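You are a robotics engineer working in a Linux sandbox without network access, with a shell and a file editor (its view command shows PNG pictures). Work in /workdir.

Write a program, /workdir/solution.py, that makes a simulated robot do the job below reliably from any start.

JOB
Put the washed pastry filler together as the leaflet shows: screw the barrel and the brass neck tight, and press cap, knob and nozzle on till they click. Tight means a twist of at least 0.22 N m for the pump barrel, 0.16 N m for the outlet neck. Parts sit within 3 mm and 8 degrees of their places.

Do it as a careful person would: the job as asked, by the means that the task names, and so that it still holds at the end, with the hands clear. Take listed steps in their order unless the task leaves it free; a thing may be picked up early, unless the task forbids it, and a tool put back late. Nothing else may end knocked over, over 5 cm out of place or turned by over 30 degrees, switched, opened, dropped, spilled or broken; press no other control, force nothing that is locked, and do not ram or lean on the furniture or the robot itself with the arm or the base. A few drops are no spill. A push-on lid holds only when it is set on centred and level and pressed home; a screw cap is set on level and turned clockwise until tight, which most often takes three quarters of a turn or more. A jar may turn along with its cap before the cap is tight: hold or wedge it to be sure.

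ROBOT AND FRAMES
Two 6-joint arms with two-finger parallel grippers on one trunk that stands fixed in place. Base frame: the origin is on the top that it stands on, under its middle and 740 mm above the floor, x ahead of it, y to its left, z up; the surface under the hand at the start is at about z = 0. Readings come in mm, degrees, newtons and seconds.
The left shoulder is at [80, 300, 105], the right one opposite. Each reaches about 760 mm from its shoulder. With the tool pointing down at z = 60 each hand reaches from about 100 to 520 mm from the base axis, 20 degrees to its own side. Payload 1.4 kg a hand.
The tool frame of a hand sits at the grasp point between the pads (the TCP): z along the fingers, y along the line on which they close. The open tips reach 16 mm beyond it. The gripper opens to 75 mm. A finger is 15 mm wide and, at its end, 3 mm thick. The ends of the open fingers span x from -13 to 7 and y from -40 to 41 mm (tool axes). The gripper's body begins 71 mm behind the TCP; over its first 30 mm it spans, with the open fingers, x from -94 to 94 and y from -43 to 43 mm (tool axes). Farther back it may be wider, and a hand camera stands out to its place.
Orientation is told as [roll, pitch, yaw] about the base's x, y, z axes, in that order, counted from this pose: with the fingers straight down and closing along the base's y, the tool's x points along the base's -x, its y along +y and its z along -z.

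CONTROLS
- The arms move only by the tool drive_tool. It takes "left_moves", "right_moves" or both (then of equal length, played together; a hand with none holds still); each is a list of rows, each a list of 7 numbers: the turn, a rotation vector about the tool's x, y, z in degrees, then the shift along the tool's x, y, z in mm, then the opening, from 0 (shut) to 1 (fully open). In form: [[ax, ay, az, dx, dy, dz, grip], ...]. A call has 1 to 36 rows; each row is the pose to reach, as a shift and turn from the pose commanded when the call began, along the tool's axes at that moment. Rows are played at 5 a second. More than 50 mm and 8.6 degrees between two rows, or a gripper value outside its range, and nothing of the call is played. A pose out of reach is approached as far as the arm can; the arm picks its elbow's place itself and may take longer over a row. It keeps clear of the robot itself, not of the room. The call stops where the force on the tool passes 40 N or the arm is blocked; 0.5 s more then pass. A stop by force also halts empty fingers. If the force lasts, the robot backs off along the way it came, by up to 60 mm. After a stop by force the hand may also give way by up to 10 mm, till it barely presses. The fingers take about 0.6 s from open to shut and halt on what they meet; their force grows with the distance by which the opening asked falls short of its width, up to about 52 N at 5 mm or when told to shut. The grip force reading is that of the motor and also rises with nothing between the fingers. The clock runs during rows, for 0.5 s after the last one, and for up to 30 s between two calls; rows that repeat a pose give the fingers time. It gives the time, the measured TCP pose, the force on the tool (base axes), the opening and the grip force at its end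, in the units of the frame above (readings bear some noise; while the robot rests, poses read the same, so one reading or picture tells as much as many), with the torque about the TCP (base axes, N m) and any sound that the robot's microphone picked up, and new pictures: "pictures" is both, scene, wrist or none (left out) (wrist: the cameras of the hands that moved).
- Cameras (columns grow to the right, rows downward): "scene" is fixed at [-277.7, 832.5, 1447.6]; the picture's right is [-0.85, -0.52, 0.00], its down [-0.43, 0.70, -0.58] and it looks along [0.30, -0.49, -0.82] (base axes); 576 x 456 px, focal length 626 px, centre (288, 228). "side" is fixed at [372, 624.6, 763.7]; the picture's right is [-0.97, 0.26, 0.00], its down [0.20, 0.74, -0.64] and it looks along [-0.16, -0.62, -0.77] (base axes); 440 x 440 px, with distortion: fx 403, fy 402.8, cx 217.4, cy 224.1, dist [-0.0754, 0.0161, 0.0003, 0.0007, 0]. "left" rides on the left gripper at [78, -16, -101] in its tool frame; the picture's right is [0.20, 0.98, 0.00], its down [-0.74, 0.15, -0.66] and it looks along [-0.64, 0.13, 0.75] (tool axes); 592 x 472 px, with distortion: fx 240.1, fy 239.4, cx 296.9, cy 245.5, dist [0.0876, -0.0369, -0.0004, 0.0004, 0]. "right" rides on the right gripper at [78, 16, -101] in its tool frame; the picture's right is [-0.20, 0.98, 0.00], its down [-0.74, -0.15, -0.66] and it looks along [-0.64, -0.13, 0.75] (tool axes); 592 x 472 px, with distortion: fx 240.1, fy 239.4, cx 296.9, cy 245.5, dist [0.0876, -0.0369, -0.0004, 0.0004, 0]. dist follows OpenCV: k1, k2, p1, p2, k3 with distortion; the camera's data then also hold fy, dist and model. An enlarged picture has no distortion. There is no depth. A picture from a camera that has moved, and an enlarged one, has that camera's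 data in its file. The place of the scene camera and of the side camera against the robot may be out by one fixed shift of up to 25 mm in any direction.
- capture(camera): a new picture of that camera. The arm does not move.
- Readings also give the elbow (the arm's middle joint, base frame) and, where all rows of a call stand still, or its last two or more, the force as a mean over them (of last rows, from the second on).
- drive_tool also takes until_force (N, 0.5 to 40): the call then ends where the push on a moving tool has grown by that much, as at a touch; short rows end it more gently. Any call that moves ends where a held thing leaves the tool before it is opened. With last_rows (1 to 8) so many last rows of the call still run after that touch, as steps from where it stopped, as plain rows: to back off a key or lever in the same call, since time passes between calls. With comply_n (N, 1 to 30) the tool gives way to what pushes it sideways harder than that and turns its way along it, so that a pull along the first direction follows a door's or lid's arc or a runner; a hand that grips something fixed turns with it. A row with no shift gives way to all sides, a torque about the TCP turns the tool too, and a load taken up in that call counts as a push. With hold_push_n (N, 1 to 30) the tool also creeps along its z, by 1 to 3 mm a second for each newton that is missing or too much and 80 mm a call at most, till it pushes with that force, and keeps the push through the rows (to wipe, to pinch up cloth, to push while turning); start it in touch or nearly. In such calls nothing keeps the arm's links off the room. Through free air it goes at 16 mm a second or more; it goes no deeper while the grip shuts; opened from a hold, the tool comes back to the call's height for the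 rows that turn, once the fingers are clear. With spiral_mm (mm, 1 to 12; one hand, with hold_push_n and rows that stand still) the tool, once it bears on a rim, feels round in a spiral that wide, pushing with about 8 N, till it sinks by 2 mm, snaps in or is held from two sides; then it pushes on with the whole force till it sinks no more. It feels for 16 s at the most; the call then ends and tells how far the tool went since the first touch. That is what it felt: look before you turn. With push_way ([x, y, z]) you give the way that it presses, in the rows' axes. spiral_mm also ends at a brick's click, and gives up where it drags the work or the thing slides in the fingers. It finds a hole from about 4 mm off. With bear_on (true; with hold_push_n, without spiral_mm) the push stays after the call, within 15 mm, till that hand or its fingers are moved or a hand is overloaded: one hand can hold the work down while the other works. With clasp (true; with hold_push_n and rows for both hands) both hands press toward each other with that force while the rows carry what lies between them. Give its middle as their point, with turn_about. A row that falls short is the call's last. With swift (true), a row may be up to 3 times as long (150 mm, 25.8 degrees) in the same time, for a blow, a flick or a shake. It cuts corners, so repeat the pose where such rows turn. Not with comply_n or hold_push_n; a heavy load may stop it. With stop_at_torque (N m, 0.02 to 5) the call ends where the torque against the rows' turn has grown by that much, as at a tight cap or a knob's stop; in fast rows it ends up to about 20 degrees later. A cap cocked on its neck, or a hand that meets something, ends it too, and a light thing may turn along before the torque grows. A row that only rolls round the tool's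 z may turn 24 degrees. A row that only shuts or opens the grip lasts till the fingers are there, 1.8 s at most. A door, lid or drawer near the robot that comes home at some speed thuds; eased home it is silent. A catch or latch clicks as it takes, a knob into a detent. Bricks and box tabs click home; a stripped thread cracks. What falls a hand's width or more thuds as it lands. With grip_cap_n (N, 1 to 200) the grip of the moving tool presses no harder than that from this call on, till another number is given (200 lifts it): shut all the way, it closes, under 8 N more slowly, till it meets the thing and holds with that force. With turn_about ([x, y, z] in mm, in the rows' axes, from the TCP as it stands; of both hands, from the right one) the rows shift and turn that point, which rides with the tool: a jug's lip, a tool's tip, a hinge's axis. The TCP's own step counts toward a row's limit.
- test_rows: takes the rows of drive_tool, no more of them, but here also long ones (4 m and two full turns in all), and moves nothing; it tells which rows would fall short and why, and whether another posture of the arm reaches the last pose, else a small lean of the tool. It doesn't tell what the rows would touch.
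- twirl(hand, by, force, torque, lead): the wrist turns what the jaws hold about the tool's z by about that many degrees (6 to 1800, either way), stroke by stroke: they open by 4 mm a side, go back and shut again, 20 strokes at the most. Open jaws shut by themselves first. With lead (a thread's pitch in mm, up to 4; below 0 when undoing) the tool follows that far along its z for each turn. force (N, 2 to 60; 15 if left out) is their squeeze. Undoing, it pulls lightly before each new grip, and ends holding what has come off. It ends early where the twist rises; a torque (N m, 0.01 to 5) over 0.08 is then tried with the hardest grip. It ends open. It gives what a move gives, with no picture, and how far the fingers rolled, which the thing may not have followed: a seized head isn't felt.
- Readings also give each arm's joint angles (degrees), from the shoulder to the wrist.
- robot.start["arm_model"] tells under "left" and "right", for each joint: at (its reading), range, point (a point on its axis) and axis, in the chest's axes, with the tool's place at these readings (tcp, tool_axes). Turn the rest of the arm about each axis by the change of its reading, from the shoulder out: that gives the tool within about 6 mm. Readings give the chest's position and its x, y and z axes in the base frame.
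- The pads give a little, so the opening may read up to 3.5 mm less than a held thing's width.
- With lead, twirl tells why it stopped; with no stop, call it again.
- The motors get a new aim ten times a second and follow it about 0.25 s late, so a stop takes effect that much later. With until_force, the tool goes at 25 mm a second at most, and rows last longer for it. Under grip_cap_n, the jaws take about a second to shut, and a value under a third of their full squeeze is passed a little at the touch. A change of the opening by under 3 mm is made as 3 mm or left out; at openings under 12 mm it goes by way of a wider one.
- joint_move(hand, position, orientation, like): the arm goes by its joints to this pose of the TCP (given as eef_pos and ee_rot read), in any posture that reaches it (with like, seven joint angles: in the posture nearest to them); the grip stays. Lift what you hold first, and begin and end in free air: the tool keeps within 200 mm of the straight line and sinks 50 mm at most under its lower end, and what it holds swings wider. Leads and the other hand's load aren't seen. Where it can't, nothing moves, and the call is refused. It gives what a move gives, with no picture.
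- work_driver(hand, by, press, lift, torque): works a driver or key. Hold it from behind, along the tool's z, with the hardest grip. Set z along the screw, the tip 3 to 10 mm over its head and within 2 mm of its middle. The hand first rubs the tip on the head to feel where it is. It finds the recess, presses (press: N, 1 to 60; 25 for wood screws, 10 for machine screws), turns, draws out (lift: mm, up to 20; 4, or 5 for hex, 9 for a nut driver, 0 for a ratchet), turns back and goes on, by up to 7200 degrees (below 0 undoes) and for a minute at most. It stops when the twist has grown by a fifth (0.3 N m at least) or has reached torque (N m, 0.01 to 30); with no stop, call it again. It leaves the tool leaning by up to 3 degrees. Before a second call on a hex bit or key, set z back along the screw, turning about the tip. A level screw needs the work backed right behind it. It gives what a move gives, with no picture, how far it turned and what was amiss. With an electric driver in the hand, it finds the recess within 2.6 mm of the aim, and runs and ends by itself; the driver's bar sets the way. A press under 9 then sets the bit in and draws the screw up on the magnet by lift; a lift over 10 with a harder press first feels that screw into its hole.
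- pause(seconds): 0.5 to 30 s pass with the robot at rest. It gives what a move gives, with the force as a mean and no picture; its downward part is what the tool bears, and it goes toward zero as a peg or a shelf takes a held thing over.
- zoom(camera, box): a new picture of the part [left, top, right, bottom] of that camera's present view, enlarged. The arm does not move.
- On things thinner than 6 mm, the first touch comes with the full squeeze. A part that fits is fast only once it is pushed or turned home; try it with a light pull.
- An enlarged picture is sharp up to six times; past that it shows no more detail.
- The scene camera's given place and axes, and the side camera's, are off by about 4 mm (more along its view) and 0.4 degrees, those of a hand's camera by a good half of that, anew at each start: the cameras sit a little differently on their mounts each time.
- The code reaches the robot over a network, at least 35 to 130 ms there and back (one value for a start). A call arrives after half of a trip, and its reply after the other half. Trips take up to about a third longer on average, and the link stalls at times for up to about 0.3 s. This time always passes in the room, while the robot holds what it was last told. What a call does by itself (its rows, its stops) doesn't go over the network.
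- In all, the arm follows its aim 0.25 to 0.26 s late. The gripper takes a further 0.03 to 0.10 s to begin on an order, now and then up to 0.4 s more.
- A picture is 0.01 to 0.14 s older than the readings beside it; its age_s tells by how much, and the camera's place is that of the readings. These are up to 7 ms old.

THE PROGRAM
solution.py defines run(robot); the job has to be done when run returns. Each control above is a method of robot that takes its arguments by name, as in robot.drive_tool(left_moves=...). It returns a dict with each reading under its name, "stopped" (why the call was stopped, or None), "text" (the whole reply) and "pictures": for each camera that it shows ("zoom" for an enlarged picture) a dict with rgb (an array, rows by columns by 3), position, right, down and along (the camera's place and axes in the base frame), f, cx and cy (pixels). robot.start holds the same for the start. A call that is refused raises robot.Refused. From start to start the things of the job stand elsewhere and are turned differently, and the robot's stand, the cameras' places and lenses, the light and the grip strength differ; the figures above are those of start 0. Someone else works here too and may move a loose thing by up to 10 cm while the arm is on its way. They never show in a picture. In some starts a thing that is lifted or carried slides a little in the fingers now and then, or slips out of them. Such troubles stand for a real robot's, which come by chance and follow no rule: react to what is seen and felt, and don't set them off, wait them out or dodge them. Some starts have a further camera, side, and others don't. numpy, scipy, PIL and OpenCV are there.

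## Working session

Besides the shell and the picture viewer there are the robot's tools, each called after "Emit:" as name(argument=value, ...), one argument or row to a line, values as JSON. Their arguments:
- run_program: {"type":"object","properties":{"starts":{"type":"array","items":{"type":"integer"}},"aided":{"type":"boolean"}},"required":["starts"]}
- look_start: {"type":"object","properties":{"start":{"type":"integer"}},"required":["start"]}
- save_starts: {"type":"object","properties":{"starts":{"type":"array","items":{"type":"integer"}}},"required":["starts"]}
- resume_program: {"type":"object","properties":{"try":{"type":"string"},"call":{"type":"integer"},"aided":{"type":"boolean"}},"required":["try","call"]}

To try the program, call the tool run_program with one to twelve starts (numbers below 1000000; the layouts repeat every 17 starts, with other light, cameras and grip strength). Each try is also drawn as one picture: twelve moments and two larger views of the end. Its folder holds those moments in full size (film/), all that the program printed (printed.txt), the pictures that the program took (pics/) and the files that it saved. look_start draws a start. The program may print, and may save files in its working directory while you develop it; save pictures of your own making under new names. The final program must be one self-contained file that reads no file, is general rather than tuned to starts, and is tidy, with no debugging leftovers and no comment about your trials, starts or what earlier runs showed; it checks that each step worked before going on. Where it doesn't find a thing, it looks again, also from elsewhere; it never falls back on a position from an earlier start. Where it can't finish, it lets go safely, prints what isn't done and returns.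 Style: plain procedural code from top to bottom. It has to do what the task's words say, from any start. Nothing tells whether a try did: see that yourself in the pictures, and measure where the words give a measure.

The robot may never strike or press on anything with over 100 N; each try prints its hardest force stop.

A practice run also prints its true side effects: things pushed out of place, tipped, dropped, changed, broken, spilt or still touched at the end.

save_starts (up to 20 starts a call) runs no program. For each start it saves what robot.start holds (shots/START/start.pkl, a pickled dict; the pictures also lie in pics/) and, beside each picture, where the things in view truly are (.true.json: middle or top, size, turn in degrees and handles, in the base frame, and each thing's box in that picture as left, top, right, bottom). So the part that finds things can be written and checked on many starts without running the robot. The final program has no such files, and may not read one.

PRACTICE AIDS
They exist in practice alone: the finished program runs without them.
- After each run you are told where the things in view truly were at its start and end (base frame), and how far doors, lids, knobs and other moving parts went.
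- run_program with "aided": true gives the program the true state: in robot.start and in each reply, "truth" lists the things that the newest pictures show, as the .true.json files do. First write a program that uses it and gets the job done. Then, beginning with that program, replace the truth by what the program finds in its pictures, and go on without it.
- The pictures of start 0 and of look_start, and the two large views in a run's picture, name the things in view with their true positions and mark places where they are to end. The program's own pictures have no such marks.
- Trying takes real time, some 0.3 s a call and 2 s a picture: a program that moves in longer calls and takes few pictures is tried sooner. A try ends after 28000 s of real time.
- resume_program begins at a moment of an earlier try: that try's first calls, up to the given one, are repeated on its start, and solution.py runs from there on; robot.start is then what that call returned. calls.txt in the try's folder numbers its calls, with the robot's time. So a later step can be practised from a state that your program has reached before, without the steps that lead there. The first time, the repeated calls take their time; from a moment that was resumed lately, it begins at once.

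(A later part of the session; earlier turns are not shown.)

View /tmp/m.png

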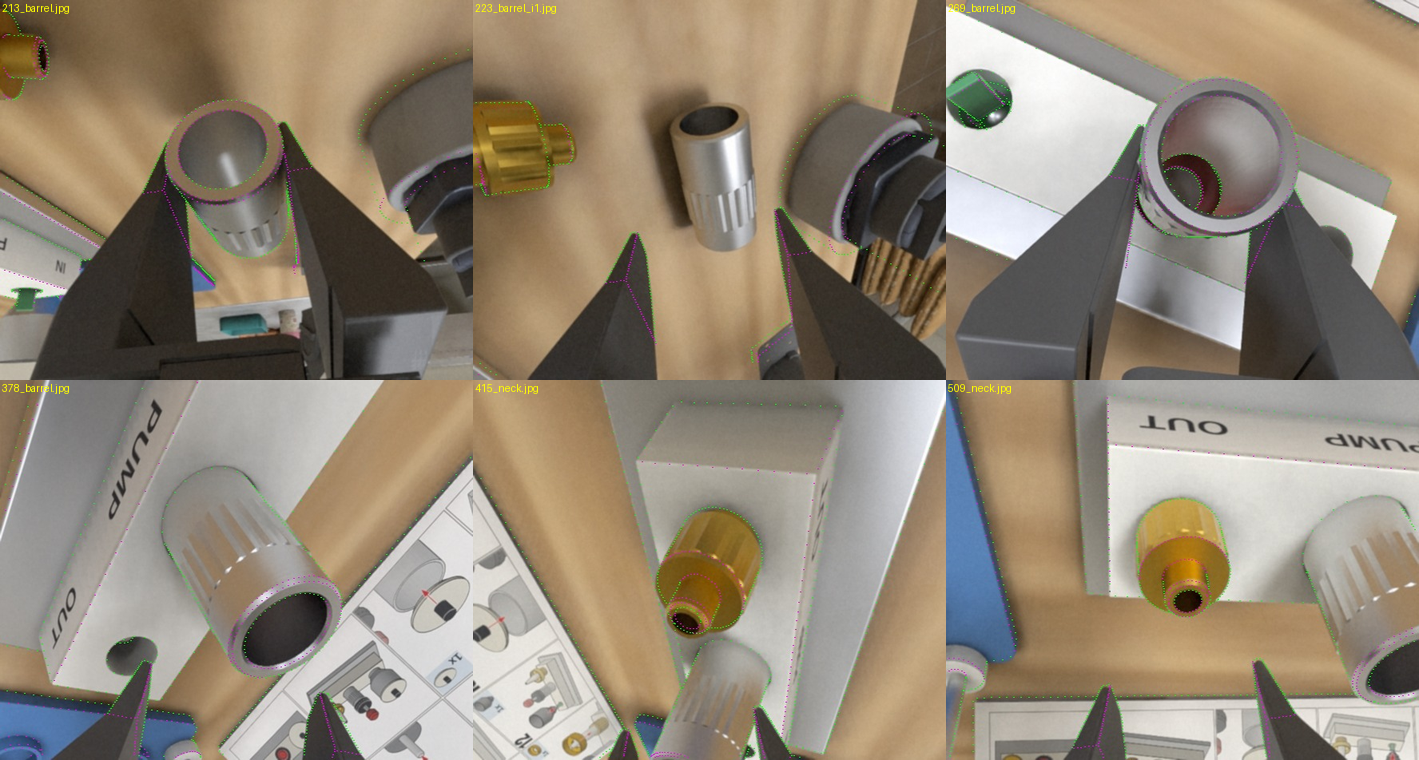

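```bash
cd /workdir && wc -l src/*.py dev/hooks.py && cat src/a_head.py src/b_shapes.py src/c_arm.py
```

```text
   76 src/a_head.py
  166 src/b_shapes.py
  129 src/c_arm.py
  390 src/d_see.py
  111 src/e_room.py
  110 src/f_move.py
  121 src/g_survey.py
  165 src/h_plan.py
  130 src/i_handle.py
  168 src/j_fit.py
   79 dev/hooks.py
 1645 total
"""Assembles the pastry filler with two arms, guided by the hand cameras.

Lengths are in mm, angles in degrees, poses are 4 x 4 matrices. The z axis of a part runs from
the end that goes in first to the end that is on top once it is fitted.
"""
from itertools import islice, product, takewhile
from types import SimpleNamespace as Bag

import cv2
import numpy as np
from scipy.spatial import ConvexHull
from scipy.spatial.transform import Rotation

HANDS = ('left', 'right')
UP = np.array([0.0, 0.0, 1.0])


# ---------------------------------------------------------------- poses

def pose(rot=np.eye(3), at=(0, 0, 0)):
    rot, at = np.asarray(rot, float), np.asarray(at, float)
    out = np.zeros(np.broadcast_shapes(rot.shape[:-2], at.shape[:-1]) + (4, 4))
    out[..., :3, :3], out[..., :3, 3], out[..., 3, 3] = rot, at, 1
    return out


def shift(x, y, z):
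    return pose(at=np.stack(np.broadcast_arrays(x, y, z), -1))


def turn(axis, angle):
    """Turn about the x, y or z axis (0, 1, 2)."""
    angle = np.radians(angle)
    i, j = (axis + 1) % 3, (axis + 2) % 3
    out = np.zeros(np.shape(angle) + (4, 4)) + np.eye(4)
    out[..., i, i] = out[..., j, j] = np.cos(angle)
    out[..., j, i], out[..., i, j] = np.sin(angle), -np.sin(angle)
    return out


def inverse(T):
    rot = np.swapaxes(T[..., :3, :3], -1, -2)
    return pose(rot, -(rot @ T[..., :3, 3:])[..., 0])


def carry(T, points):
    return np.asarray(points, float) @ np.swapaxes(T[..., :3, :3], -1, -2) + (T[:3, 3] if T.ndim == 2 else T[..., None, :3, 3])


def screw(step):
    """Pose from a shift and a rotation vector."""
    return pose(cv2.Rodrigues(np.radians(np.array(step[3:], float)))[0], step[:3])


def unscrew(T):
    return np.r_[T[:3, 3], Rotation.from_matrix(T[:3, :3]).as_rotvec(degrees=True)]


def adjoint(T):
    """Carries a small step from the frame T to the frame in which T is given."""
    rot = T[:3, :3]
    return np.block([[rot, np.cross(T[:3, 3], rot.T).T * np.pi / 180], [0 * rot, rot]])


def length(v):
    return np.sqrt((np.asarray(v) ** 2).sum(-1))


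def unit(v):
    return v / (length(v)[..., None] + 1e-12)


def angle_between(a, b):
    return np.degrees(np.arccos(np.clip((unit(a) * unit(b)).sum(-1), -1, 1)))


# ---------------------------------------------------------------- shapes

def shape(lathes=(), solids=(), holes=(), blur=0.2):
    """lathes: (closed outline of radius and height, (x, y)); solids: corners of convex bodies;
    holes: (x, y, z of the rim, radius); blur: how closely its outline shows in a picture."""
    out = Bag(lathes=[], solids=[], holes=holes, blur=blur)
    cloud = []
    for outline, at in lathes:
        p = np.array(outline, float)
        d = np.roll(p, -1, 0) - p
        low = np.array([0, p[:, 1].min() - 30])
        grid = np.stack(np.mgrid[:2 * p[:, 0].max() + 61, :2 * np.ptp(p[:, 1]) + 121], -1) / 2 + low
        along = np.clip(((grid[:, :, None] - p) * d).sum(-1) / (d * d).sum(-1), 0, 1)
        field = length(grid[:, :, None] - p - along[..., None] * d).min(-1)
        inside = cv2.fillPoly(np.zeros(field.shape, np.uint8), [np.int32(np.round(2 * (p - low)))[:, ::-1].copy()], 1)
        out.lathes.append(Bag(p=p, d=d, n=unit(d[:, ::-1] * [1, -1]), at=np.array([*at, 0.0]), low=low, field=np.where(inside, -field, field)))
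        cloud += [(at[0] + r * np.cos(a), at[1] + r * np.sin(a), z) for r, z in p for a in np.arange(12) * np.pi / 6]
    for corners in solids:
        corners = np.array(corners, float)
        hull = ConvexHull(corners)
        normals = hull.equations[:, :3]
        edges = [[*corners[np.intersect1d(face, hull.simplices[j])], normals[i], normals[j]]
                 for i, face in enumerate(hull.simplices) for j in hull.neighbors[i] if j > i and normals[i] @ normals[j] < 0.9995]
        out.solids.append(Bag(planes=np.unique(hull.equations.round(5), axis=0), edges=np.array(edges)))
        cloud += list(corners)
    out.cloud = np.array(cloud)
    out.skin = out.cloud[ConvexHull(out.cloud).vertices]
    out.low, out.high = out.cloud.min(0), out.cloud.max(0)
    out.middle = (out.low + out.high) / 2
    out.size = length(out.cloud - out.middle).max()
    return out


def turned(outline, **more):
    return shape([(outline, (0, 0))], **more)


def block(x, y, low, high, corner=0.0):
    arc = np.radians([0, 30, 60, 90] if corner else [0])
    return [(i * (x - corner + corner * np.cos(a)), j * (y - corner + corner * np.sin(a)), z)
            for i in (-1, 1) for j in (-1, 1) for a in arc for z in (low, high)]


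def holder(x, y, inner, outer, top):
    return [(inner, 12), (outer, 12), (outer, top), (inner, top)], (x, y)


IN, PUMP, OUT = -78, 12, 84
SHAPES = {
    'base': shape(solids=[block(121.7, 59.7, 2.3, 13.7), block(110, 30, 14, 50)],
                  holes=[(IN, 0, 50, 12.5), (PUMP, 0, 50, 20.5), (OUT, 0, 50, 12.5)]),
    'hopper board': shape([holder(-35, -85, 12.6, 15.6, 17), holder(-45, -15, 35, 38, 15), holder(35, 70, 12.5, 18.2, 23),
                           holder(20, -85, 0, 6, 20), holder(70, -85, 0, 6, 20), holder(60, -25, 0, 16, 20)], [block(99.6, 124.6, 2.4, 11.7, 12)]),
    'pump board': shape([holder(-50, 70, 20.8, 24, 19), holder(30, 70, 15, 18.2, 19), holder(-60, -10, 12.6, 15.8, 19), holder(5, -10, 0, 7, 21),
                         holder(-65, -85, 0, 4, 21), holder(-5, -85, 0, 18.5, 16), holder(60, -80, 0, 10, 15)], [block(104.6, 119.6, 2.4, 11.7, 12)]),
    'leaflet': shape(solids=[[(x, y, z) for x in (-211, 211) for y, z in ((-94.5, 2), (96, 2), (52, 265))]]),
    'stand': shape([([(0, 0), (56, 0), (56, 50), (42, 50), (42, 500), (0, 500)], (0, 0)), holder(60, 300, 0, 46, 85), holder(60, -300, 0, 46, 85)],
                   [np.add(block(40, 107, 0, 12), (60, y, 0)) for y in (-300, 300)]),
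    'ball': turned([(7.2 * np.sin(a), 8 - 7.2 * np.cos(a)) for a in np.linspace(0, np.pi, 13)], blur=0.7),
    'cage': turned([(9, 0), (12, 0), (12, 16), (9, 16)], solids=[block(6.5, 2, 16, 46)]),
    'gasket': turned([(11.4, 0), (19.5, 0), (19.5, 5), (11.4, 5)]),
    'barrel': turned([(15, 0), (19, 0), (20, 1), (20, 74), (19, 75), (15, 75)]),
    'neck': turned([(4.7, 0), (11.8, 0), (11.8, 11), (16, 11), (16, 33), (7.7, 33), (7.7, 44), (6.6, 45), (4.7, 45)]),
    'piston': turned([(0, 0), (14.4, 0), (14.4, 13.7), (4.95, 13.7), (4.95, 113), (3.7, 114.2), (0, 114.2)]),
    'cap': turned([(20.3, 0), (24.5, 0), (24.5, 16), (5.6, 16), (5.6, 10), (20.3, 10)]),
    'knob': turned([(5.2, 0), (11, 0), (16, 6), (16, 20), (11, 25), (0, 25), (0, 14), (5.2, 14)]),
    'nozzle': turned([(8.1, 0), (11.5, 0), (11.5, 20), (4.1, 55), (2, 55), (4, 13), (8.1, 13)]),
    'collar': turned([(12, 0), (27, 0), (27, 13), (24, 13), (24, 4), (12, 4)]),
    'hopper': turned([(9, 0), (11.8, 0), (11.8, 10), (19, 10), (19, 18), (37.9, 44), (37.9, 88), (34.6, 88), (34.6, 44), (9, 18)]),
    'cover': turned([(0, 0), (33.5, 0), (33.5, 6), (40, 6), (40, 10), (9, 10), (9, 29.5), (0, 29.5)]),
}
# For each kind of thing: its colour and the tilts at which it can rest.
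LOOKS = {'base': ('grey', [0]), 'hopper board': ('blue', [0]), 'pump board': ('blue', [0]), 'leaflet': ('grey', [0]), 'stand': ('grey', [0]),
         'collar': ('yellow', [0, 25, 155, 180]), 'gasket': ('red', [0]), 'knob': ('red', [0, 90, 180]), 'cage': ('green', [0, 100]),
         'neck': ('yellow', [0, 90]), 'cover': ('grey', [0, 148]), 'hopper': ('grey', [0, 52, 90, 180]), 'cap': ('black', [0, 18, 180]),
         'barrel': ('grey', [0, 90]), 'nozzle': ('white', [0, 95]), 'piston': ('grey', [0, 95]), 'ball': ('grey', [0])}
FIXTURES = ('base', 'hopper board', 'pump board', 'leaflet', 'stand')
NAMES = [*LOOKS, 'ball 2']


def distance_to(body, points):
    """Distance of points from a shape, in its frame; below 0 inside."""
    out = np.full(len(points), 99.0)
    for lathe in body.lathes:
        cell = 2 * np.c_[np.hypot(points[:, 0] - lathe.at[0], points[:, 1] - lathe.at[1]), points[:, 2] - lathe.low[1]]
        known = np.clip(cell + 0.5, 0, np.array(lathe.field.shape) - 1).astype(int)
        out = np.minimum(out, lathe.field[known[:, 0], known[:, 1]] + np.maximum(length(cell - known) - 1, 0) / 2)
    for solid in body.solids:
        out = np.minimum(out, (points @ solid.planes[:, :3].T + solid.planes[:, 3]).max(1))
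    return out


def hidden_by(body, points, eye):
    """Which points the shape hides from the eye, all in its frame."""
    far = length(eye - points)[:, None]
    rays = (eye - points) / far
    hit = np.zeros(len(points), bool)
    with np.errstate(all='ignore'):
        for lathe in body.lathes:
            near = length(np.cross(lathe.at + UP * lathe.p[:, 1].mean() - points, rays)) < length(lathe.p - [0, lathe.p[:, 1].mean()]).max()
            start, way = points[near] - lathe.at, rays[near]
            r0, z0, dr = lathe.p[:, 0], lathe.p[:, 1], lathe.d[:, 0]
            dz = np.where(np.abs(lathe.d[:, 1]) < 1e-3, 1e-3, lathe.d[:, 1])
            A, B, C = [(u[:, :2] * v[:, :2]).sum(1)[:, None] for u, v in ((way, way), (start, way), (start, start))]
            a, b = dz * r0 + dr * (start[:, 2:] - z0), dr * way[:, 2:]
            qa, qb, qc = dz * dz * A - b * b, dz * dz * B - a * b, dz * dz * C - a * a
            root = np.sqrt(qb * qb - qa * qc)
            for t in ((root - qb) / qa, (-root - qb) / qa):
                r, z = np.sqrt(A * t * t + 2 * B * t + C) - r0, start[:, 2:] + t * way[:, 2:] - z0
                s = (r * dr + z * dz) / (dr * dr + dz * dz)
                hit[near] |= ((t > 0.05) & (t < far[near]) & (s >= 0) & (s <= 1) & (np.abs(r - s * dr) + np.abs(z - s * dz) < 0.05)).any(1)
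        for solid in body.solids:
            slope = rays @ solid.planes[:, :3].T
            t = -(points @ solid.planes[:, :3].T + solid.planes[:, 3]) / slope
            hit |= np.maximum(np.where(slope < 0, t, 0).max(1), 0.05) < np.minimum(np.where(slope >= 0, t, np.inf).min(1), far[:, 0])
        for x, y, z, r in body.holes:
            mouth = points + rays * ((z - points[:, 2]) / rays[:, 2])[:, None]
            hit &= (length(mouth[:, :2] - (x, y)) > r) | (length(points[:, :2] - (x, y)) > r + 1) | (points[:, 2] > z)
    return hit


def edges_of(body, eye, step):
    """Points on the edges that the eye sees, their tangents and outward directions, and which lie on a contour."""
    out = []

    def ring(centre, radius):
        a = np.linspace(0, 2 * np.pi, max(16, int(2 * np.pi * radius / step)), endpoint=False)
        outward = np.c_[np.cos(a), np.sin(a), 0 * a]
        return centre + radius * outward, outward[:, [1, 0, 2]] * [-1, 1, 1], outward

    def line(a, b, outward, contour):
        n = max(1, round(length(b - a) / step))
        ones = np.ones((n, 1))
        out.append((a + (np.arange(n)[:, None] + 0.5) / n * (b - a), ones * unit(b - a), ones * outward, np.full(n, contour)))

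    for lathe in body.lathes:
        e = eye - lathe.at
        for i, (r, z) in enumerate(lathe.p):
            before, after = lathe.n[i - 1], lathe.n[i]
            if r > 0.1:
                points, tangents, outward = ring(lathe.at + z * UP, r)
                n0, n1 = before[0] * outward + before[1] * UP, after[0] * outward + after[1] * UP
                f0, f1 = ((eye - points) * n0).sum(1) > 0, ((eye - points) * n1).sum(1) > 0
                ok = (f0 != f1) | (f0 & (before @ after < 0.85))
                out.append((points[ok], tangents[ok], (n0 + n1)[ok], (f0 != f1)[ok] & (not lathe.at.any())))
            if after[0] > 0.05:
                c = (after[0] * r - after[1] * (e[2] - z)) / (after[0] * np.hypot(e[0], e[1]) + 1e-9)
                for sign in (-1, 1) if abs(c) < 1 else ():
                    a = np.arctan2(e[1], e[0]) + sign * np.arccos(c)
                    outward = np.array([np.cos(a), np.sin(a), 0])
                    start = lathe.at + r * outward + z * UP
                    line(start, start + lathe.d[i, 0] * outward + lathe.d[i, 1] * UP, after[0] * outward + after[1] * UP, not lathe.at.any())
    for solid in body.solids:
        for a, b, n0, n1 in solid.edges:
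            f0, f1 = (eye - a) @ n0 > 0, (eye - a) @ n1 > 0
            if f0 != f1 or (f0 and n0 @ n1 < 0.8):
                line(a, b, n0 + n1, f0 != f1)
    for x, y, z, r in body.holes:
        points, tangents, outward = ring(np.array([x, y, z]), r)
        out.append((points, tangents, UP - outward, np.ones(len(points), bool)))
    points, tangents, outward, contour = [np.concatenate(column) for column in zip(*out)]
    outward = unit(outward)
    ok = ~hidden_by(body, points + 0.2 * outward, eye)
    return points[ok], tangents[ok], outward[ok], contour[ok]


# ---------------------------------------------------------------- arm

LOW = np.array([-140, -88, 2, -88, -88, -118.0])
HIGH = np.array([140, 118, 175, 88, 88, 118.0])
JOINT_AXES = ((2, 1), (1, 1), (1, 1), (1, 1), (0, -1), (2, -1))
JOINT_ZERO = np.array([0, 0, 90, 90, 0, 0.0])
LINKS = (shift(0, 0, 0), shift(20, 0, 41), shift(0, 0, 264), shift(245, 0, 60), shift(0, 0, -74), shift(0, 0, 0))
FLANGE = pose(np.diag([-1, 1, -1]), (-44, 0, -166.3))
MASSES = ((1, 1.0, (0, 0, 132)), (2, 0.6, (0, 0, 0)), (2, 0.8, (122, 0, 30)), (3, 0.8, (0, 0, -37)), (5, 0.7, (0, 0, -76)))
LAG = np.array([0.2, 0.25, 0.3, 0.55, 0.6, 0.85])

OFFSET, FOOT, MOUNT, SAG, PLAY, LOCAL = (slice(a, a + 6) for a in range(0, 36, 6))
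SPREAD = np.array([1, 1, 2.5, 2.5, 2, 2.5, 8, 5, 4, 0.5, 0.5, 0.3, 2.5, 2.5, 2.5, 0.3, 0.3, 0.3,
                   0.01, 0.08, 0.4, 0.5, 0.5, 0.1, 0.11, 0.04, 0.04, 0.06, 0.1, 0.1, 0.1, 0.12, 0.15, 0.25, 0.2, 0.2])
USUAL = np.r_[np.zeros(18), 0, 0, 0.3, 0.5, 0.3, np.zeros(13)]
BACKLASH = np.array([0.11, 0.03, 0, 0.03, 0.1, 0.1])


def chain(q):
    """Frames of the six joints and of the tool, from the arm's foot."""
    frames, T = [], np.eye(4)
    for i, (axis, sign) in enumerate(JOINT_AXES):
        T = T @ LINKS[i] @ turn(axis, sign * (q[..., i] - JOINT_ZERO[i]))
        frames.append(T)
    return frames + [T @ FLANGE]


def unchain(T):
    """Joint angles that put the tool at T, seen from the arm's foot; not a number where it is too far."""
    T = T @ inverse(FLANGE)
    wrist = T[..., :3, 3]
    swing = np.degrees(np.arctan2(wrist[..., 1], wrist[..., 0]))
    M = turn(2, -swing) @ T
    pitch = np.arctan2(M[..., 0, 2], M[..., 2, 2])
    out, up = M[..., 0, 3] + 74 * np.sin(pitch) - 20, M[..., 2, 3] + 74 * np.cos(pitch) - 41
    upper, fore, crook = 264, np.hypot(245, 60), np.degrees(np.arctan2(60, 245))
    with np.errstate(invalid='ignore'):
        bend = np.arccos((out ** 2 + up ** 2 - upper ** 2 - fore ** 2) / (2 * upper * fore))
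    shoulder = np.degrees(np.arctan2(out, up) - np.arctan2(fore * np.sin(bend), upper + fore * np.cos(bend)))
    elbow = np.degrees(bend) + crook
    return np.stack([swing, shoulder, elbow, np.degrees(pitch) + 180 - shoulder - elbow,
                     np.degrees(np.arcsin(np.clip(M[..., 1, 2], -1, 1))), -np.degrees(np.arctan2(M[..., 1, 0], M[..., 1, 1]))], -1)


def weight_torques(q):
    frames = chain(q)
    out = np.zeros(q.shape)
    for link, mass, at in MASSES:
        centre = frames[link][..., :3, :3] @ np.array(at, float) + frames[link][..., :3, 3]
        for i, (axis, sign) in enumerate(JOINT_AXES[:link + 1]):
            lever, about = centre - frames[i][..., :3, 3], sign * frames[i][..., :3, axis]
            out[..., i] += 0.00981 * mass * (lever[..., 0] * about[..., 1] - lever[..., 1] * about[..., 0])
    return out


def joint_errors(w, arm, q):
    x = w.x[arm.slots]
    return x[OFFSET] + x[SAG] * weight_torques(q) + x[PLAY] - BACKLASH * arm.way + x[LOCAL]


def foot_pose(w, arm):
    return arm.foot @ screw(w.x[arm.slots][FOOT])


def tool_pose(w, arm, q=None):
    """Where the tool truly is when the joints read q."""
    q = arm.q if q is None else q
    return foot_pose(w, arm) @ chain(q + joint_errors(w, arm, q))[-1]


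def camera_pose(w, arm, q=None):
    return tool_pose(w, arm, q) @ arm.mount @ screw(w.x[arm.slots][MOUNT])


def joints_for(w, arm, T):
    """What the joints have to read for the tool to be truly at T."""
    true = unchain(inverse(foot_pose(w, arm)) @ T)
    return true - joint_errors(w, arm, true - joint_errors(w, arm, true))


def joint_room(q):
    """Degrees left before the nearest joint limit or the stretched elbow."""
    room = np.minimum(q - LOW, HIGH - q).min(-1)
    return np.nan_to_num(np.minimum(room, (q[..., 2] - 24) / 2), nan=-99)


def read(w, reply):
    """Takes in the readings of a reply. What was learnt about the old posture fades with the distance from it."""
    for arm in w.arms.values():
        rot = Rotation.from_euler('xyz', reply[arm.name + '_ee_rot'], degrees=True).as_matrix() @ FLANGE[:3, :3]
        q = unchain(inverse(arm.foot) @ pose(rot, reply[arm.name + '_eef_pos']))
        if arm.q is not None and length(q - arm.q) > 0.12:
            keep = np.exp(-np.r_[0.2 + np.abs(q - arm.q) / 0.25, np.full(6, length(q - arm.q) / 80)])
            slots = arm.slots[PLAY.start:]
            w.x[slots] *= keep
            w.P[slots] *= keep[:, None]
            w.P[:, slots] *= keep
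            w.P[slots, slots] += (1 - keep ** 2) * SPREAD[PLAY.start:] ** 2
        arm.q, arm.gap = q, reply[arm.name + '_finger_gap']
        arm.force = np.array(reply.get(arm.name + '_mean force', reply[arm.name + '_force']))
    return reply


def lens_of(shot):
    return Bag(focal=np.array([shot['f'], shot.get('fy', shot['f'])]), centre=np.array([shot['cx'], shot['cy']]),
               bend=shot.get('dist', (0, 0)), size=np.array(shot['rgb'].shape[1::-1]))


def new_world(robot):
    """All that is known: w.x holds the errors of both arms and a step for each thing, w.P their covariance."""
    spare = np.zeros(6 * len(NAMES))
    w = Bag(robot=robot, arms={}, things={}, x=np.r_[USUAL, USUAL, spare], P=np.diag(np.r_[SPREAD, SPREAD, spare] ** 2))
    for i, name in enumerate(NAMES):
        kind = name.rstrip(' 2')
        w.things[name] = Bag(name=name, kind=kind, body=SHAPES[kind], colour=LOOKS[kind][0], slots=np.arange(6) + 72 + 6 * i,
                             T=None, holder=None, fitted=False)
    w.base, w.things['stand'].T = w.things['base'], np.eye(4)
    for i, name in enumerate(HANDS):
        foot = pose(at=np.add(robot.start['arm_model'][name]['point'][0], robot.start['chest position']))
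        w.arms[name] = Bag(name=name, foot=foot, slots=np.arange(36) + 36 * i, q=None, way=np.zeros(6), grip=1.0, load=None, cast=0)
    read(w, robot.start)
    for arm in w.arms.values():
        shot = robot.start['pictures'][arm.name]
        arm.mount = inverse(arm.foot @ chain(arm.q)[-1]) @ pose(np.c_[shot['right'], shot['down'], shot['along']], shot['position'])
        arm.mount = screw(unscrew(arm.mount))
        arm.lens, arm.aim, arm.lead = lens_of(shot), arm.q, np.zeros(6)
    return w
```

```bash
cd /workdir && cat src/d_see.py
```

```text
# ---------------------------------------------------------------- seeing

FINGER = [(x, y, z) for z, back, thick in ((16, -4.4, 2.8), (-12, -29, 7.4)) for x in (back, 7) for y in (0, thick)]
ROOT = [(x, y, z) for z, back, thick in ((-12, -29, 7.4), (-50, -73, 24), (-60, -98, 24)) for x in (back, 7) for y in (0, thick)]
FINGERS = [shape(solids=[np.multiply(FINGER, (1, side, 1))]) for side in (1, -1)]
ROOTS = [shape(solids=[np.multiply(ROOT, (1, side, 1))]) for side in (1, -1)]
PALM = shape(solids=[[(x, y, z) for x in (-100, 14) for y in (-64, 64) for z in (-54, -140)]])
# The middle and the spread of log(red / green) and log(blue / green), and the range of the brightness.
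COLOURS = {'grey': ((0, -0.02), (0.18, 0.27), (-20, 200)), 'white': ((0.02, -0.06), (0.15, 0.22), (33, 200)),
           'black': ((0.02, -0.04), (0.18, 0.24), (-20, 54)), 'blue': ((-0.38, 0.34), (0.22, 0.22), (-20, 200)),
           'red': ((1.15, -0.2), (0.55, 0.5), (-20, 200)), 'green': ((-0.7, -0.65), (0.65, 0.55), (-20, 200)),
           'yellow': ((0.3, -1.6), (0.35, 0.95), (-20, 200))}
BOARD_BLUE = (-0.34, 0.31)


def picture(w, arm, box=None):
    """A picture from the arm's camera: the whole view, or a box of it enlarged."""
    reply = w.robot.capture(camera=arm.name) if box is None else w.robot.zoom(camera=arm.name, box=[int(v) for v in box])
    shot = reply['pictures'][arm.name if box is None else 'zoom']
    keep_state(w, arm, shot)  #DEV
    rgb = cv2.GaussianBlur(shot['rgb'].astype(np.float32) / 255, (0, 0), 0.7)
    levels = np.log(rgb + 0.02)
    chroma = levels[..., ::2] - levels[..., 1:2]
    off_blue = chroma[::4, ::4].reshape(-1, 2) - BOARD_BLUE
    board = length(off_blue) < 0.25
    if board.mean() > 0.03:
        arm.cast = np.median(off_blue[board], 0).astype(np.float32)
    return Bag(arm=arm, q=arm.q, gap=arm.gap, lens=lens_of(shot), pose=camera_pose(w, arm), lab=cv2.cvtColor(rgb, cv2.COLOR_RGB2Lab),
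               rgb=rgb,  #DEV
               chroma=(chroma - arm.cast).astype(np.float16), tints={})


def project(lens, points):
    """Pixels of points in the camera's frame, and which of them are in the picture."""
    flat = points[..., :2] / np.maximum(points[..., 2:], 1)
    square = np.minimum((flat ** 2).sum(-1, keepdims=True), 2.6)
    pixels = lens.centre + lens.focal * flat * (1 + square * (lens.bend[0] + square * lens.bend[1]))
    return pixels, (points[..., 2] > 20) & (pixels > 3).all(-1) & (pixels < lens.size - 3).all(-1)


def sample(image, pixels):
    flat = (pixels - 0.5).astype(np.float32).reshape(-1, 2)
    flat = np.resize(flat, (len(flat) // 1000 + 1, 1000, 2))
    out = cv2.remap(image, flat, None, cv2.INTER_LINEAR, borderMode=cv2.BORDER_REPLICATE)
    return out.reshape(-1, *image.shape[2:])[:pixels.size // 2].reshape(pixels.shape[:-1] + image.shape[2:])


def tint(pic, colour):
    """How well each pixel has the colour, from 0 to 1."""
    if colour not in pic.tints:
        middle, spread, (dark, bright) = map(np.float32, COLOURS[colour])
        off = np.minimum(length((np.maximum(pic.chroma, -1.6) - middle) / spread), 3)
        light = pic.lab[..., 0]
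        pic.tints[colour] = np.clip((light - dark) / 12, 0, 1) * np.clip((bright - light) / 12, 0, 1) / (1 + off ** 12)
    return pic.tints[colour]


def hand_shapes(tool, gap):
    sides = [tool @ shift(0, side * gap / 2, 0) for side in (1, -1)]
    return [*zip(FINGERS, sides), *zip(ROOTS, sides), (PALM, tool)]


def in_front(blockers, points):
    """Which points, in the camera's frame, are hidden by the blockers."""
    hit = np.zeros(len(points), bool)
    for body, T in blockers:
        middle = carry(T, body.middle)
        near = ~hit & (length(np.cross(unit(points), middle)) < body.size) & (length(points) > length(middle) - body.size)
        if near.any():
            back = inverse(T)
            hit[near] = hidden_by(body, carry(back, points[near]), back[:3, 3])
    return hit


def visible_edges(pic, body, T, blockers):
    """The edge points of a shape in a picture, and how a small step of the shape moves them outward."""
    eye = inverse(T)[:3, 3]
    scale = pic.lens.focal[0] / length(eye - body.middle)
    step = max(4 / scale, min(body.size / 25, 5))
    points, tangents, outward, contour = edges_of(body, eye, step)
    pixels, ok = project(pic.lens, carry(T, points))
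    ok[ok] = ~in_front(blockers, carry(T, points[ok] + 0.5 * outward[ok]))
    points, pixels = points[ok], pixels[ok]
    slopes = np.stack([project(pic.lens, carry(T, points + 0.01 * axis))[0] - pixels for axis in np.eye(3)], -1) * 100
    normals = unit(np.einsum('nij,nj->ni', slopes, tangents[ok]))[:, ::-1] * [-1, 1]
    pull = np.einsum('ni,nij->nj', normals, slopes)
    sign = np.where((pull * outward[ok]).sum(1) < 0, -1, 1)[:, None]
    return Bag(pixels=pixels, normals=normals * sign, weight=np.where(contour[ok], 1, 0.4), contour=contour[ok], scale=scale,
               share=min(1, ok.sum() / min(len(ok), 500 / step)),
               slope=np.c_[pull, np.cross(points, pull) * np.pi / 180] * sign)


def edge_marks(pic, edges, reach, colour):
    """Offsets and strengths of the clearest edges along each normal that have the colour on their inner side."""
    offsets = np.arange(-reach - 3, reach + 4.0)
    spots = edges.pixels[:, None] + offsets[:, None] * edges.normals[:, None]
    aside = 1.5 * edges.normals[:, None, ::-1] * [-1, 1]
    values = (sample(pic.lab, spots - aside) + sample(pic.lab, spots) + sample(pic.lab, spots + aside)) / 3
    change = length(values[:, 3:-1] - values[:, 1:-3])
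    a, b, c = change[:, :-2], change[:, 1:-1], change[:, 2:]
    strength = np.where((b >= a) & (b > c), b * b / (b * b + (9 if colour == 'blue' else 25)), 0) * (0.25 + 0.75 * sample(tint(pic, colour), spots[:, :-6] + 0.5 * edges.normals[:, None]))
    places = offsets[3:-3] + 0.5 * (a - c) / np.minimum(a - 2 * b + c, -1e-6)
    best = np.argsort(-strength, axis=1)[:, :3 + reach // 10]
    return np.take_along_axis(places, best, 1), np.take_along_axis(strength, best, 1)


def fit(pic, body, colour, T, doubt, blockers, start=None):
    """Lays the edges of a shape that is expected at T, with the covariance doubt, on those of the picture.

    Returns the step from T, the information that the picture gives on it, and how well the edges agree."""
    step, firmness, rng = np.zeros(6) if start is None else unscrew(inverse(T) @ start), np.linalg.inv(doubt), np.random.default_rng(0)
    for stage in range(start is not None, 3):
        edges = visible_edges(pic, body, T @ screw(step), blockers)
        if len(edges.pixels) < 12:
            return None
        J, fine = edges.slope, max(0.6, body.blur * edges.scale)
        spread = np.percentile(np.sqrt(((J @ doubt) * J).sum(1)), 85) if stage == 0 else 2.5 * fine / stage
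        places, strength = edge_marks(pic, edges, int(np.clip(2.8 * spread + 2 * fine, 4, 70)), colour)
        tries = np.zeros((1, 6))
        if spread > 3 * fine:
            tries = np.r_[tries, rng.multivariate_normal(np.zeros(6), doubt, int(min(60, 4 * spread / fine)))]
        for blur in np.geomspace(max(fine, 0.45 * spread), fine, 12 if len(tries) > 1 else 5):
            misses = places - (tries @ J.T)[..., None]
            likely = strength * np.exp(-0.5 * (misses / blur) ** 2)
            share = likely / (likely.sum(-1, keepdims=True) + 0.25) * edges.weight[:, None] / (6 * blur * blur)
            information = (J.T * share.sum(-1)[:, None]) @ J
            tries = np.linalg.solve(information + firmness, ((share * places).sum(-1) @ J - firmness @ step)[..., None])[..., 0]
        agree = (strength * np.exp(-0.5 * ((places - (tries @ J.T)[..., None]) / (1.5 * fine)) ** 2)).max(-1) @ edges.weight
        best = np.argmax(agree - (((tries + step) @ firmness) * (tries + step)).sum(1))
        step = step + tries[best]
        if len(tries) == 1 and np.abs(J @ tries[0]).max() < 2 * fine:
            break
    return Bag(step=step, information=information[best], match=agree[best] / edges.weight.sum(), share=edges.share,
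               surprise=step @ firmness @ step)


def tool_slopes(w, arm, camera=False):
    """How the tool or the camera moves, in the world, with each unknown of its arm."""
    foot = foot_pose(w, arm)
    frames = chain(arm.q + joint_errors(w, arm, arm.q))
    joints = np.array([sign * adjoint(foot @ frame)[:, 3 + axis] for frame, (axis, sign) in zip(frames, JOINT_AXES)]).T
    return np.c_[joints, adjoint(foot), camera * adjoint(camera_pose(w, arm)), joints * weight_torques(arm.q), joints, joints]


def place_of(w, thing):
    """The pose of a thing in the world. Its own T is told from the hand that holds it, or from the base once it is fitted."""
    return tool_pose(w, thing.holder) @ thing.T if thing.holder else w.base.T @ thing.T if thing.fitted else thing.T


def middle_of(w, thing):
    return carry(place_of(w, thing), thing.body.middle)


def spread_about(frame, spread):
    """Covariance of a pose that is unsure by so much along and about the axes of a frame on it."""
    return adjoint(frame) @ np.diag(np.square(np.array(spread, float))) @ adjoint(frame).T


def about_middle(body, spread):
    return spread_about(pose(at=body.middle), spread)


def put(w, thing, T, spread, holder=None, fitted=False):
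    """Believes a thing to be at T, apart from all that was known before."""
    thing.T, thing.holder, thing.fitted = T, holder, fitted
    w.P[thing.slots] = w.P[:, thing.slots] = 0
    unsettle(w, thing, spread)


def unsettle(w, thing, spread):
    """Adds doubt to a thing's pose: along its own axes, or along the tool's at the pads if it is held."""
    frame = inverse(thing.T) @ shift(0, 0, 8) if thing.holder else pose(at=thing.body.middle)
    w.P[np.ix_(thing.slots, thing.slots)] += spread_about(frame, spread)


def blockers_of(w, pic, thing):
    """What may hide a thing: shapes and their poses in the camera's frame."""
    back = inverse(pic.pose)
    out = hand_shapes(inverse(pic.arm.mount @ screw(w.x[pic.arm.slots][MOUNT])), pic.gap)
    other = w.arms[HANDS[pic.arm.name == 'left']]
    if pic.q is pic.arm.q:
        out += hand_shapes(back @ tool_pose(w, other), other.gap)
    return out + [(t.body, back @ place_of(w, t)) for t in w.things.values() if t is not thing and t.T is not None]


def expect(w, pic, thing, alone):
    """The pose of a thing in the camera's frame, how it hangs on the unknowns, and its covariance."""
    A = np.zeros((6, len(w.x)))
    A[:, thing.slots] = np.eye(6)
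    T = place_of(w, thing)
    if not alone:
        pic.pose = camera_pose(w, pic.arm)
        A[:, pic.arm.slots] -= adjoint(inverse(T)) @ tool_slopes(w, pic.arm, camera=True)
        if thing.holder:
            A[:, thing.holder.slots] += adjoint(inverse(T)) @ tool_slopes(w, thing.holder)
        if thing.fitted:
            A[:, w.base.slots] += adjoint(inverse(thing.T))
    return inverse(pic.pose) @ T, A, A @ w.P @ A.T + about_middle(thing.body, [1.2 if alone else 0.2] * 3 + [12 / thing.body.size] * 3)


def learn(w, A, doubt, found):
    """Kalman update of the arms' errors and the things' poses from one fit."""
    link = w.P @ A.T
    w.x += link @ np.linalg.solve(doubt, found.step)
    w.P -= link @ np.linalg.solve(np.eye(6) + found.information @ doubt, found.information) @ link.T
    w.P = (w.P + w.P.T) / 2
    for thing in w.things.values():
        if thing.T is not None:
            thing.T = thing.T @ screw(w.x[thing.slots])
        w.x[thing.slots] = 0


def follow(w, pic, thing, alone=False, least=0.36, start=None):
    """Fits one thing in a picture and, if it agrees, learns from it: about the thing alone, or about the arms as well."""
    T, A, doubt = expect(w, pic, thing, alone)
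    found = fit(pic, thing.body, thing.colour, T, doubt, blockers_of(w, pic, thing), start)
    if found:
        found.good = found.match > least and found.surprise < 40 and found.share > 0.35
        if found.good:
            learn(w, A, doubt, found)
            pic.pose = pic.pose if alone else camera_pose(w, pic.arm)
    return found


def follow_fingers(w, pic):
    """Learns how the camera sits on the hand from the fingers in its picture."""
    for side in (0, 1):
        hand = blockers_of(w, pic, None)[:5]
        body, T = hand.pop(side)
        A = np.zeros((6, len(w.x)))
        A[:, pic.arm.slots[MOUNT]] = -adjoint(inverse(T))
        doubt = A @ w.P @ A.T + about_middle(body, [0.2] * 3 + [0.5] * 3)
        found = fit(pic, body, 'black', T, doubt, hand)
        if found and found.match > 0.4:
            learn(w, A, doubt, found)


# ---------------------------------------------------------------- finding

def ground_at(w, xy):
    """Height of the table, or of the board or base that stands on it."""
    heights = np.array([0, 12, 14, 50.0])
    points = np.c_[np.tile(xy[:2], (4, 1)), heights - 1]
    inside = [(carry(inverse(t.T), points) @ solid.planes[:, :3].T + solid.planes[:, 3]).max(1) < 0
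              for t in map(w.things.get, FIXTURES[:3]) if t.T is not None for solid in t.body.solids]
    return (heights * np.any(inside, 0)).max()


def at_rest(w, body, rot, xy):
    """The pose of a shape that is turned by rot and rests on the ground with its middle at xy."""
    T = rot @ pose(at=-body.middle)
    return shift(xy[0], xy[1], ground_at(w, xy) - carry(T, body.cloud)[:, 2].min()) @ T


def propped(w, body, T):
    """The pose of a shape that leans on the edge of what it partly covers at T, in a list; an empty one if it covers no edge."""
    middle = carry(T, body.middle)
    feet = carry(T, body.skin[::3]) - middle
    ground = np.array([ground_at(w, middle + foot) for foot in feet])
    a, b, level = np.linalg.lstsq(np.c_[feet[:, :2], np.ones(len(feet))], ground, rcond=None)[0]
    lean = pose(at=middle + (level - ground_at(w, middle)) * UP) @ screw([0, 0, 2, *np.degrees(np.arctan([1.3 * b, -1.3 * a])), 0])
    return [lean @ pose(at=-middle) @ T] * bool(np.ptp(ground))


def upside_down(body, T):
    return T @ pose(at=body.middle) @ turn(1, 180) @ pose(at=-body.middle)


def colour_map(w, pic, thing, points, unknown=0.3):
    """How well the picture shows the thing's colour at these points of the world."""
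    local = carry(inverse(pic.pose), points.reshape(-1, 3))
    pixels, ok = project(pic.lens, local)
    values = np.full(len(local), unknown, np.float32)
    values[ok] = sample(tint(pic, thing.colour), pixels[ok])
    ok &= values > 0.3
    grounds = [SHAPES[name] for name in FIXTURES[thing.colour in ('grey', 'white'):3]]
    blockers = [(body, T) for body, T in blockers_of(w, pic, thing) if not any(body is ground for ground in grounds)]
    values[np.nonzero(ok)[0][in_front(blockers, 3 * local[ok])]] = unknown
    return values.reshape(points.shape[:-1])


def stencil(pic, body, T, points):
    """Weights over a grid of points: the mean inside the shape's silhouette less the mean round it."""
    back = inverse(T)
    eye = carry(back, pic.pose[:3, 3])
    inside = hidden_by(body, 2 * carry(back, points.reshape(-1, 3)) - eye, eye).reshape(points.shape[:-1]).astype(np.float32)
    round_it = cv2.dilate(inside, np.ones((5, 5))) - inside
    return inside / max(inside.sum(), 1) - round_it / max(round_it.sum(), 1)


def grid_round(xy, level, cell, count):
    steps = np.arange(-count, count + 1) * cell
    return np.stack(np.broadcast_arrays(xy[0] + steps[:, None], xy[1] + steps, level), -1)


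def best_views(w, pics, point, count):
    """The pictures that show a point largest, with nothing known in front of it."""
    pics = sorted(pics, key=lambda pic: length(pic.pose[:3, 3] - point) ** 2 / pic.lens.focal[0] / max(pic.pose[2, 3] - point[2], 1))
    local = [carry(inverse(pic.pose), [point]) for pic in pics]
    return list(islice((pic for pic, at in zip(pics, local) if project(pic.lens, at)[1][0] and not in_front(blockers_of(w, pic, None)[:5], at)[0]), count))


def seeds(w, thing, pics, centre, radius):
    """Patches of the thing's colour and about its size on which the pictures agree, clearest first."""
    body, out = thing.body, []
    cell = max(3.5, body.size / 12)
    blur = max(min(body.high[0], 0.4 * body.size) * 0.6, 4.5) / cell
    for level in {'barrel': (25, 85), 'hopper': (40, 90), 'ball': (12, 27)}.get(thing.kind, [20]):
        points = grid_round(centre, level, cell, int(radius / cell))
        maps = np.array([colour_map(w, pic, thing, points, np.nan) for pic in pics])
        values = np.nansum(maps, 0) / (np.isfinite(maps).sum(0) + 0.6)
        blob = cv2.GaussianBlur(values, (0, 0), blur) - cv2.GaussianBlur(values, (0, 0), 3 * blur)
        peaks = (blob > 0.08) & (blob == cv2.dilate(blob, np.ones((int(5 * blur) | 1,) * 2)))
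        free = [distance_to(t.body, carry(inverse(place_of(w, t)), points[peaks])) > 3 for t in w.things.values()
                if t.T is not None and t.name not in FIXTURES[:3]]
        out += list(zip(blob[peaks] * np.all(free, 0), points[peaks]))
    return [at for score, at in sorted(out, key=lambda seed: -seed[0]) if score]


def guesses(w, thing, pics, centre, radius):
    """Resting poses whose silhouettes cover patches of the thing's colour, best first."""
    body, cell, out = thing.body, thing.body.size / 9, []
    rests = [turn(2, yaw) @ turn(1, tilt) for tilt in LOOKS[thing.kind][1]
             for yaw in (range(0, 360, 15 if body.size > 55 else 30) if tilt % 180 or body.solids else [0])]
    for at in seeds(w, thing, pics, centre, radius)[:min(30, 6 + 150 // len(rests))]:
        window = grid_round(at, at[2], cell, 22)
        views = [(pic, colour_map(w, pic, thing, window)) for pic in best_views(w, pics, at, 3)]
        for rot in rests if views else ():
            T = at_rest(w, body, rot, at)
            scores = sum(cv2.matchTemplate(values, stencil(pic, body, T, window[8:-8, 8:-8]), cv2.TM_CCORR) for pic, values in views)
            best = np.unravel_index(scores.argmax(), scores.shape)
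            out.append((scores[best] / (len(views) + 0.2), at_rest(w, body, rot, at[:2] + (np.array(best) - 8) * cell)))
    return sorted(out, key=lambda guess: -guess[0])


def agreement(w, thing, pics):
    """Fits the thing in the pictures. Says how well edges and colour agree there, from 0 to about 1."""
    body, marks = thing.body, []
    for pic in pics:
        found = follow(w, pic, thing, alone=True, least=0.25)
        if found and found.share > 0.35:
            at = middle_of(w, thing)
            window = grid_round(at, at[2], body.size / 9, 14)
            cover = (colour_map(w, pic, thing, window) * stencil(pic, body, place_of(w, thing), window)).sum()
            marks.append((found.share, (found.match + cover) / 2 * (1 if found.surprise < 40 else 0.5)))
    return sum(share * mark for share, mark in marks) / (sum(share for share, _ in marks) + 0.15)


def best_of(w, thing, poses, pics, spread, least):
    """Fits the thing from each of the poses and believes the best. Returns how well it was seen, or 0 and forgets it."""
    best = (least, None)
    for T in poses:
        views = pics if thing.name in FIXTURES else best_views(w, pics, carry(T, thing.body.middle), 4)
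        put(w, thing, T, spread)
        agreement(w, thing, views)
        put(w, thing, thing.T, np.divide(spread, 3))
        best = max(best, (agreement(w, thing, views), thing.T), key=lambda pair: pair[0])
    put(w, thing, best[1], np.divide(spread, 2.5))
    return 0 if best[1] is None else best[0]


def find(w, thing, pics, centre, radius, least=0.35):
    """Looks for a thing within a square of the table."""
    put(w, thing, None, [0] * 6)
    body, poses = thing.body, []
    for score, T in guesses(w, thing, pics, centre, radius):
        alike = [other for other in poses if length(carry(T, body.middle) - carry(other, body.middle)) < body.size / 2]
        same = [other for other in alike if angle_between(T[:3, :3].T, other[:3, :3].T).max() < 20]
        if score > 0.15 and len(poses) < 10 and len(alike) < 5 and not same:
            poses.append(T)
    if thing.name in FIXTURES:
        return best_of(w, thing, poses, pics, [10, 10, 8, 3, 3, 6], least)
    poses += [leaning for T in poses[:3] for leaning in propped(w, body, T) if thing.kind != 'ball']
    return best_of(w, thing, poses, pics, [4, 4, 5, 11, 11, 25], least)


def ribs(w, pics, thing):
    """How much more ribbed the upper half of the barrel looks than its lower half."""
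    total = 0
    for pic in pics:
        T = inverse(pic.pose) @ thing.T
        eye = inverse(T)[:3, 3]
        a, z = np.meshgrid(np.arctan2(eye[1], eye[0]) + np.radians(np.arange(-50, 51, 2)), np.r_[20:33:2, 43:56:2])
        pixels, ok = project(pic.lens, carry(T, np.stack([20 * np.cos(a), 20 * np.sin(a), z], -1).reshape(-1, 3)))
        light = sample(pic.lab, pixels)[:, 0].reshape(a.shape)
        rough = np.median(np.abs(2 * light[:, 3:-3] - light[:, :-6] - light[:, 6:]), 1)
        total += ok.all() * np.log((np.median(rough[7:]) + 0.5) / (np.median(rough[:7]) + 0.5))
    return total
```

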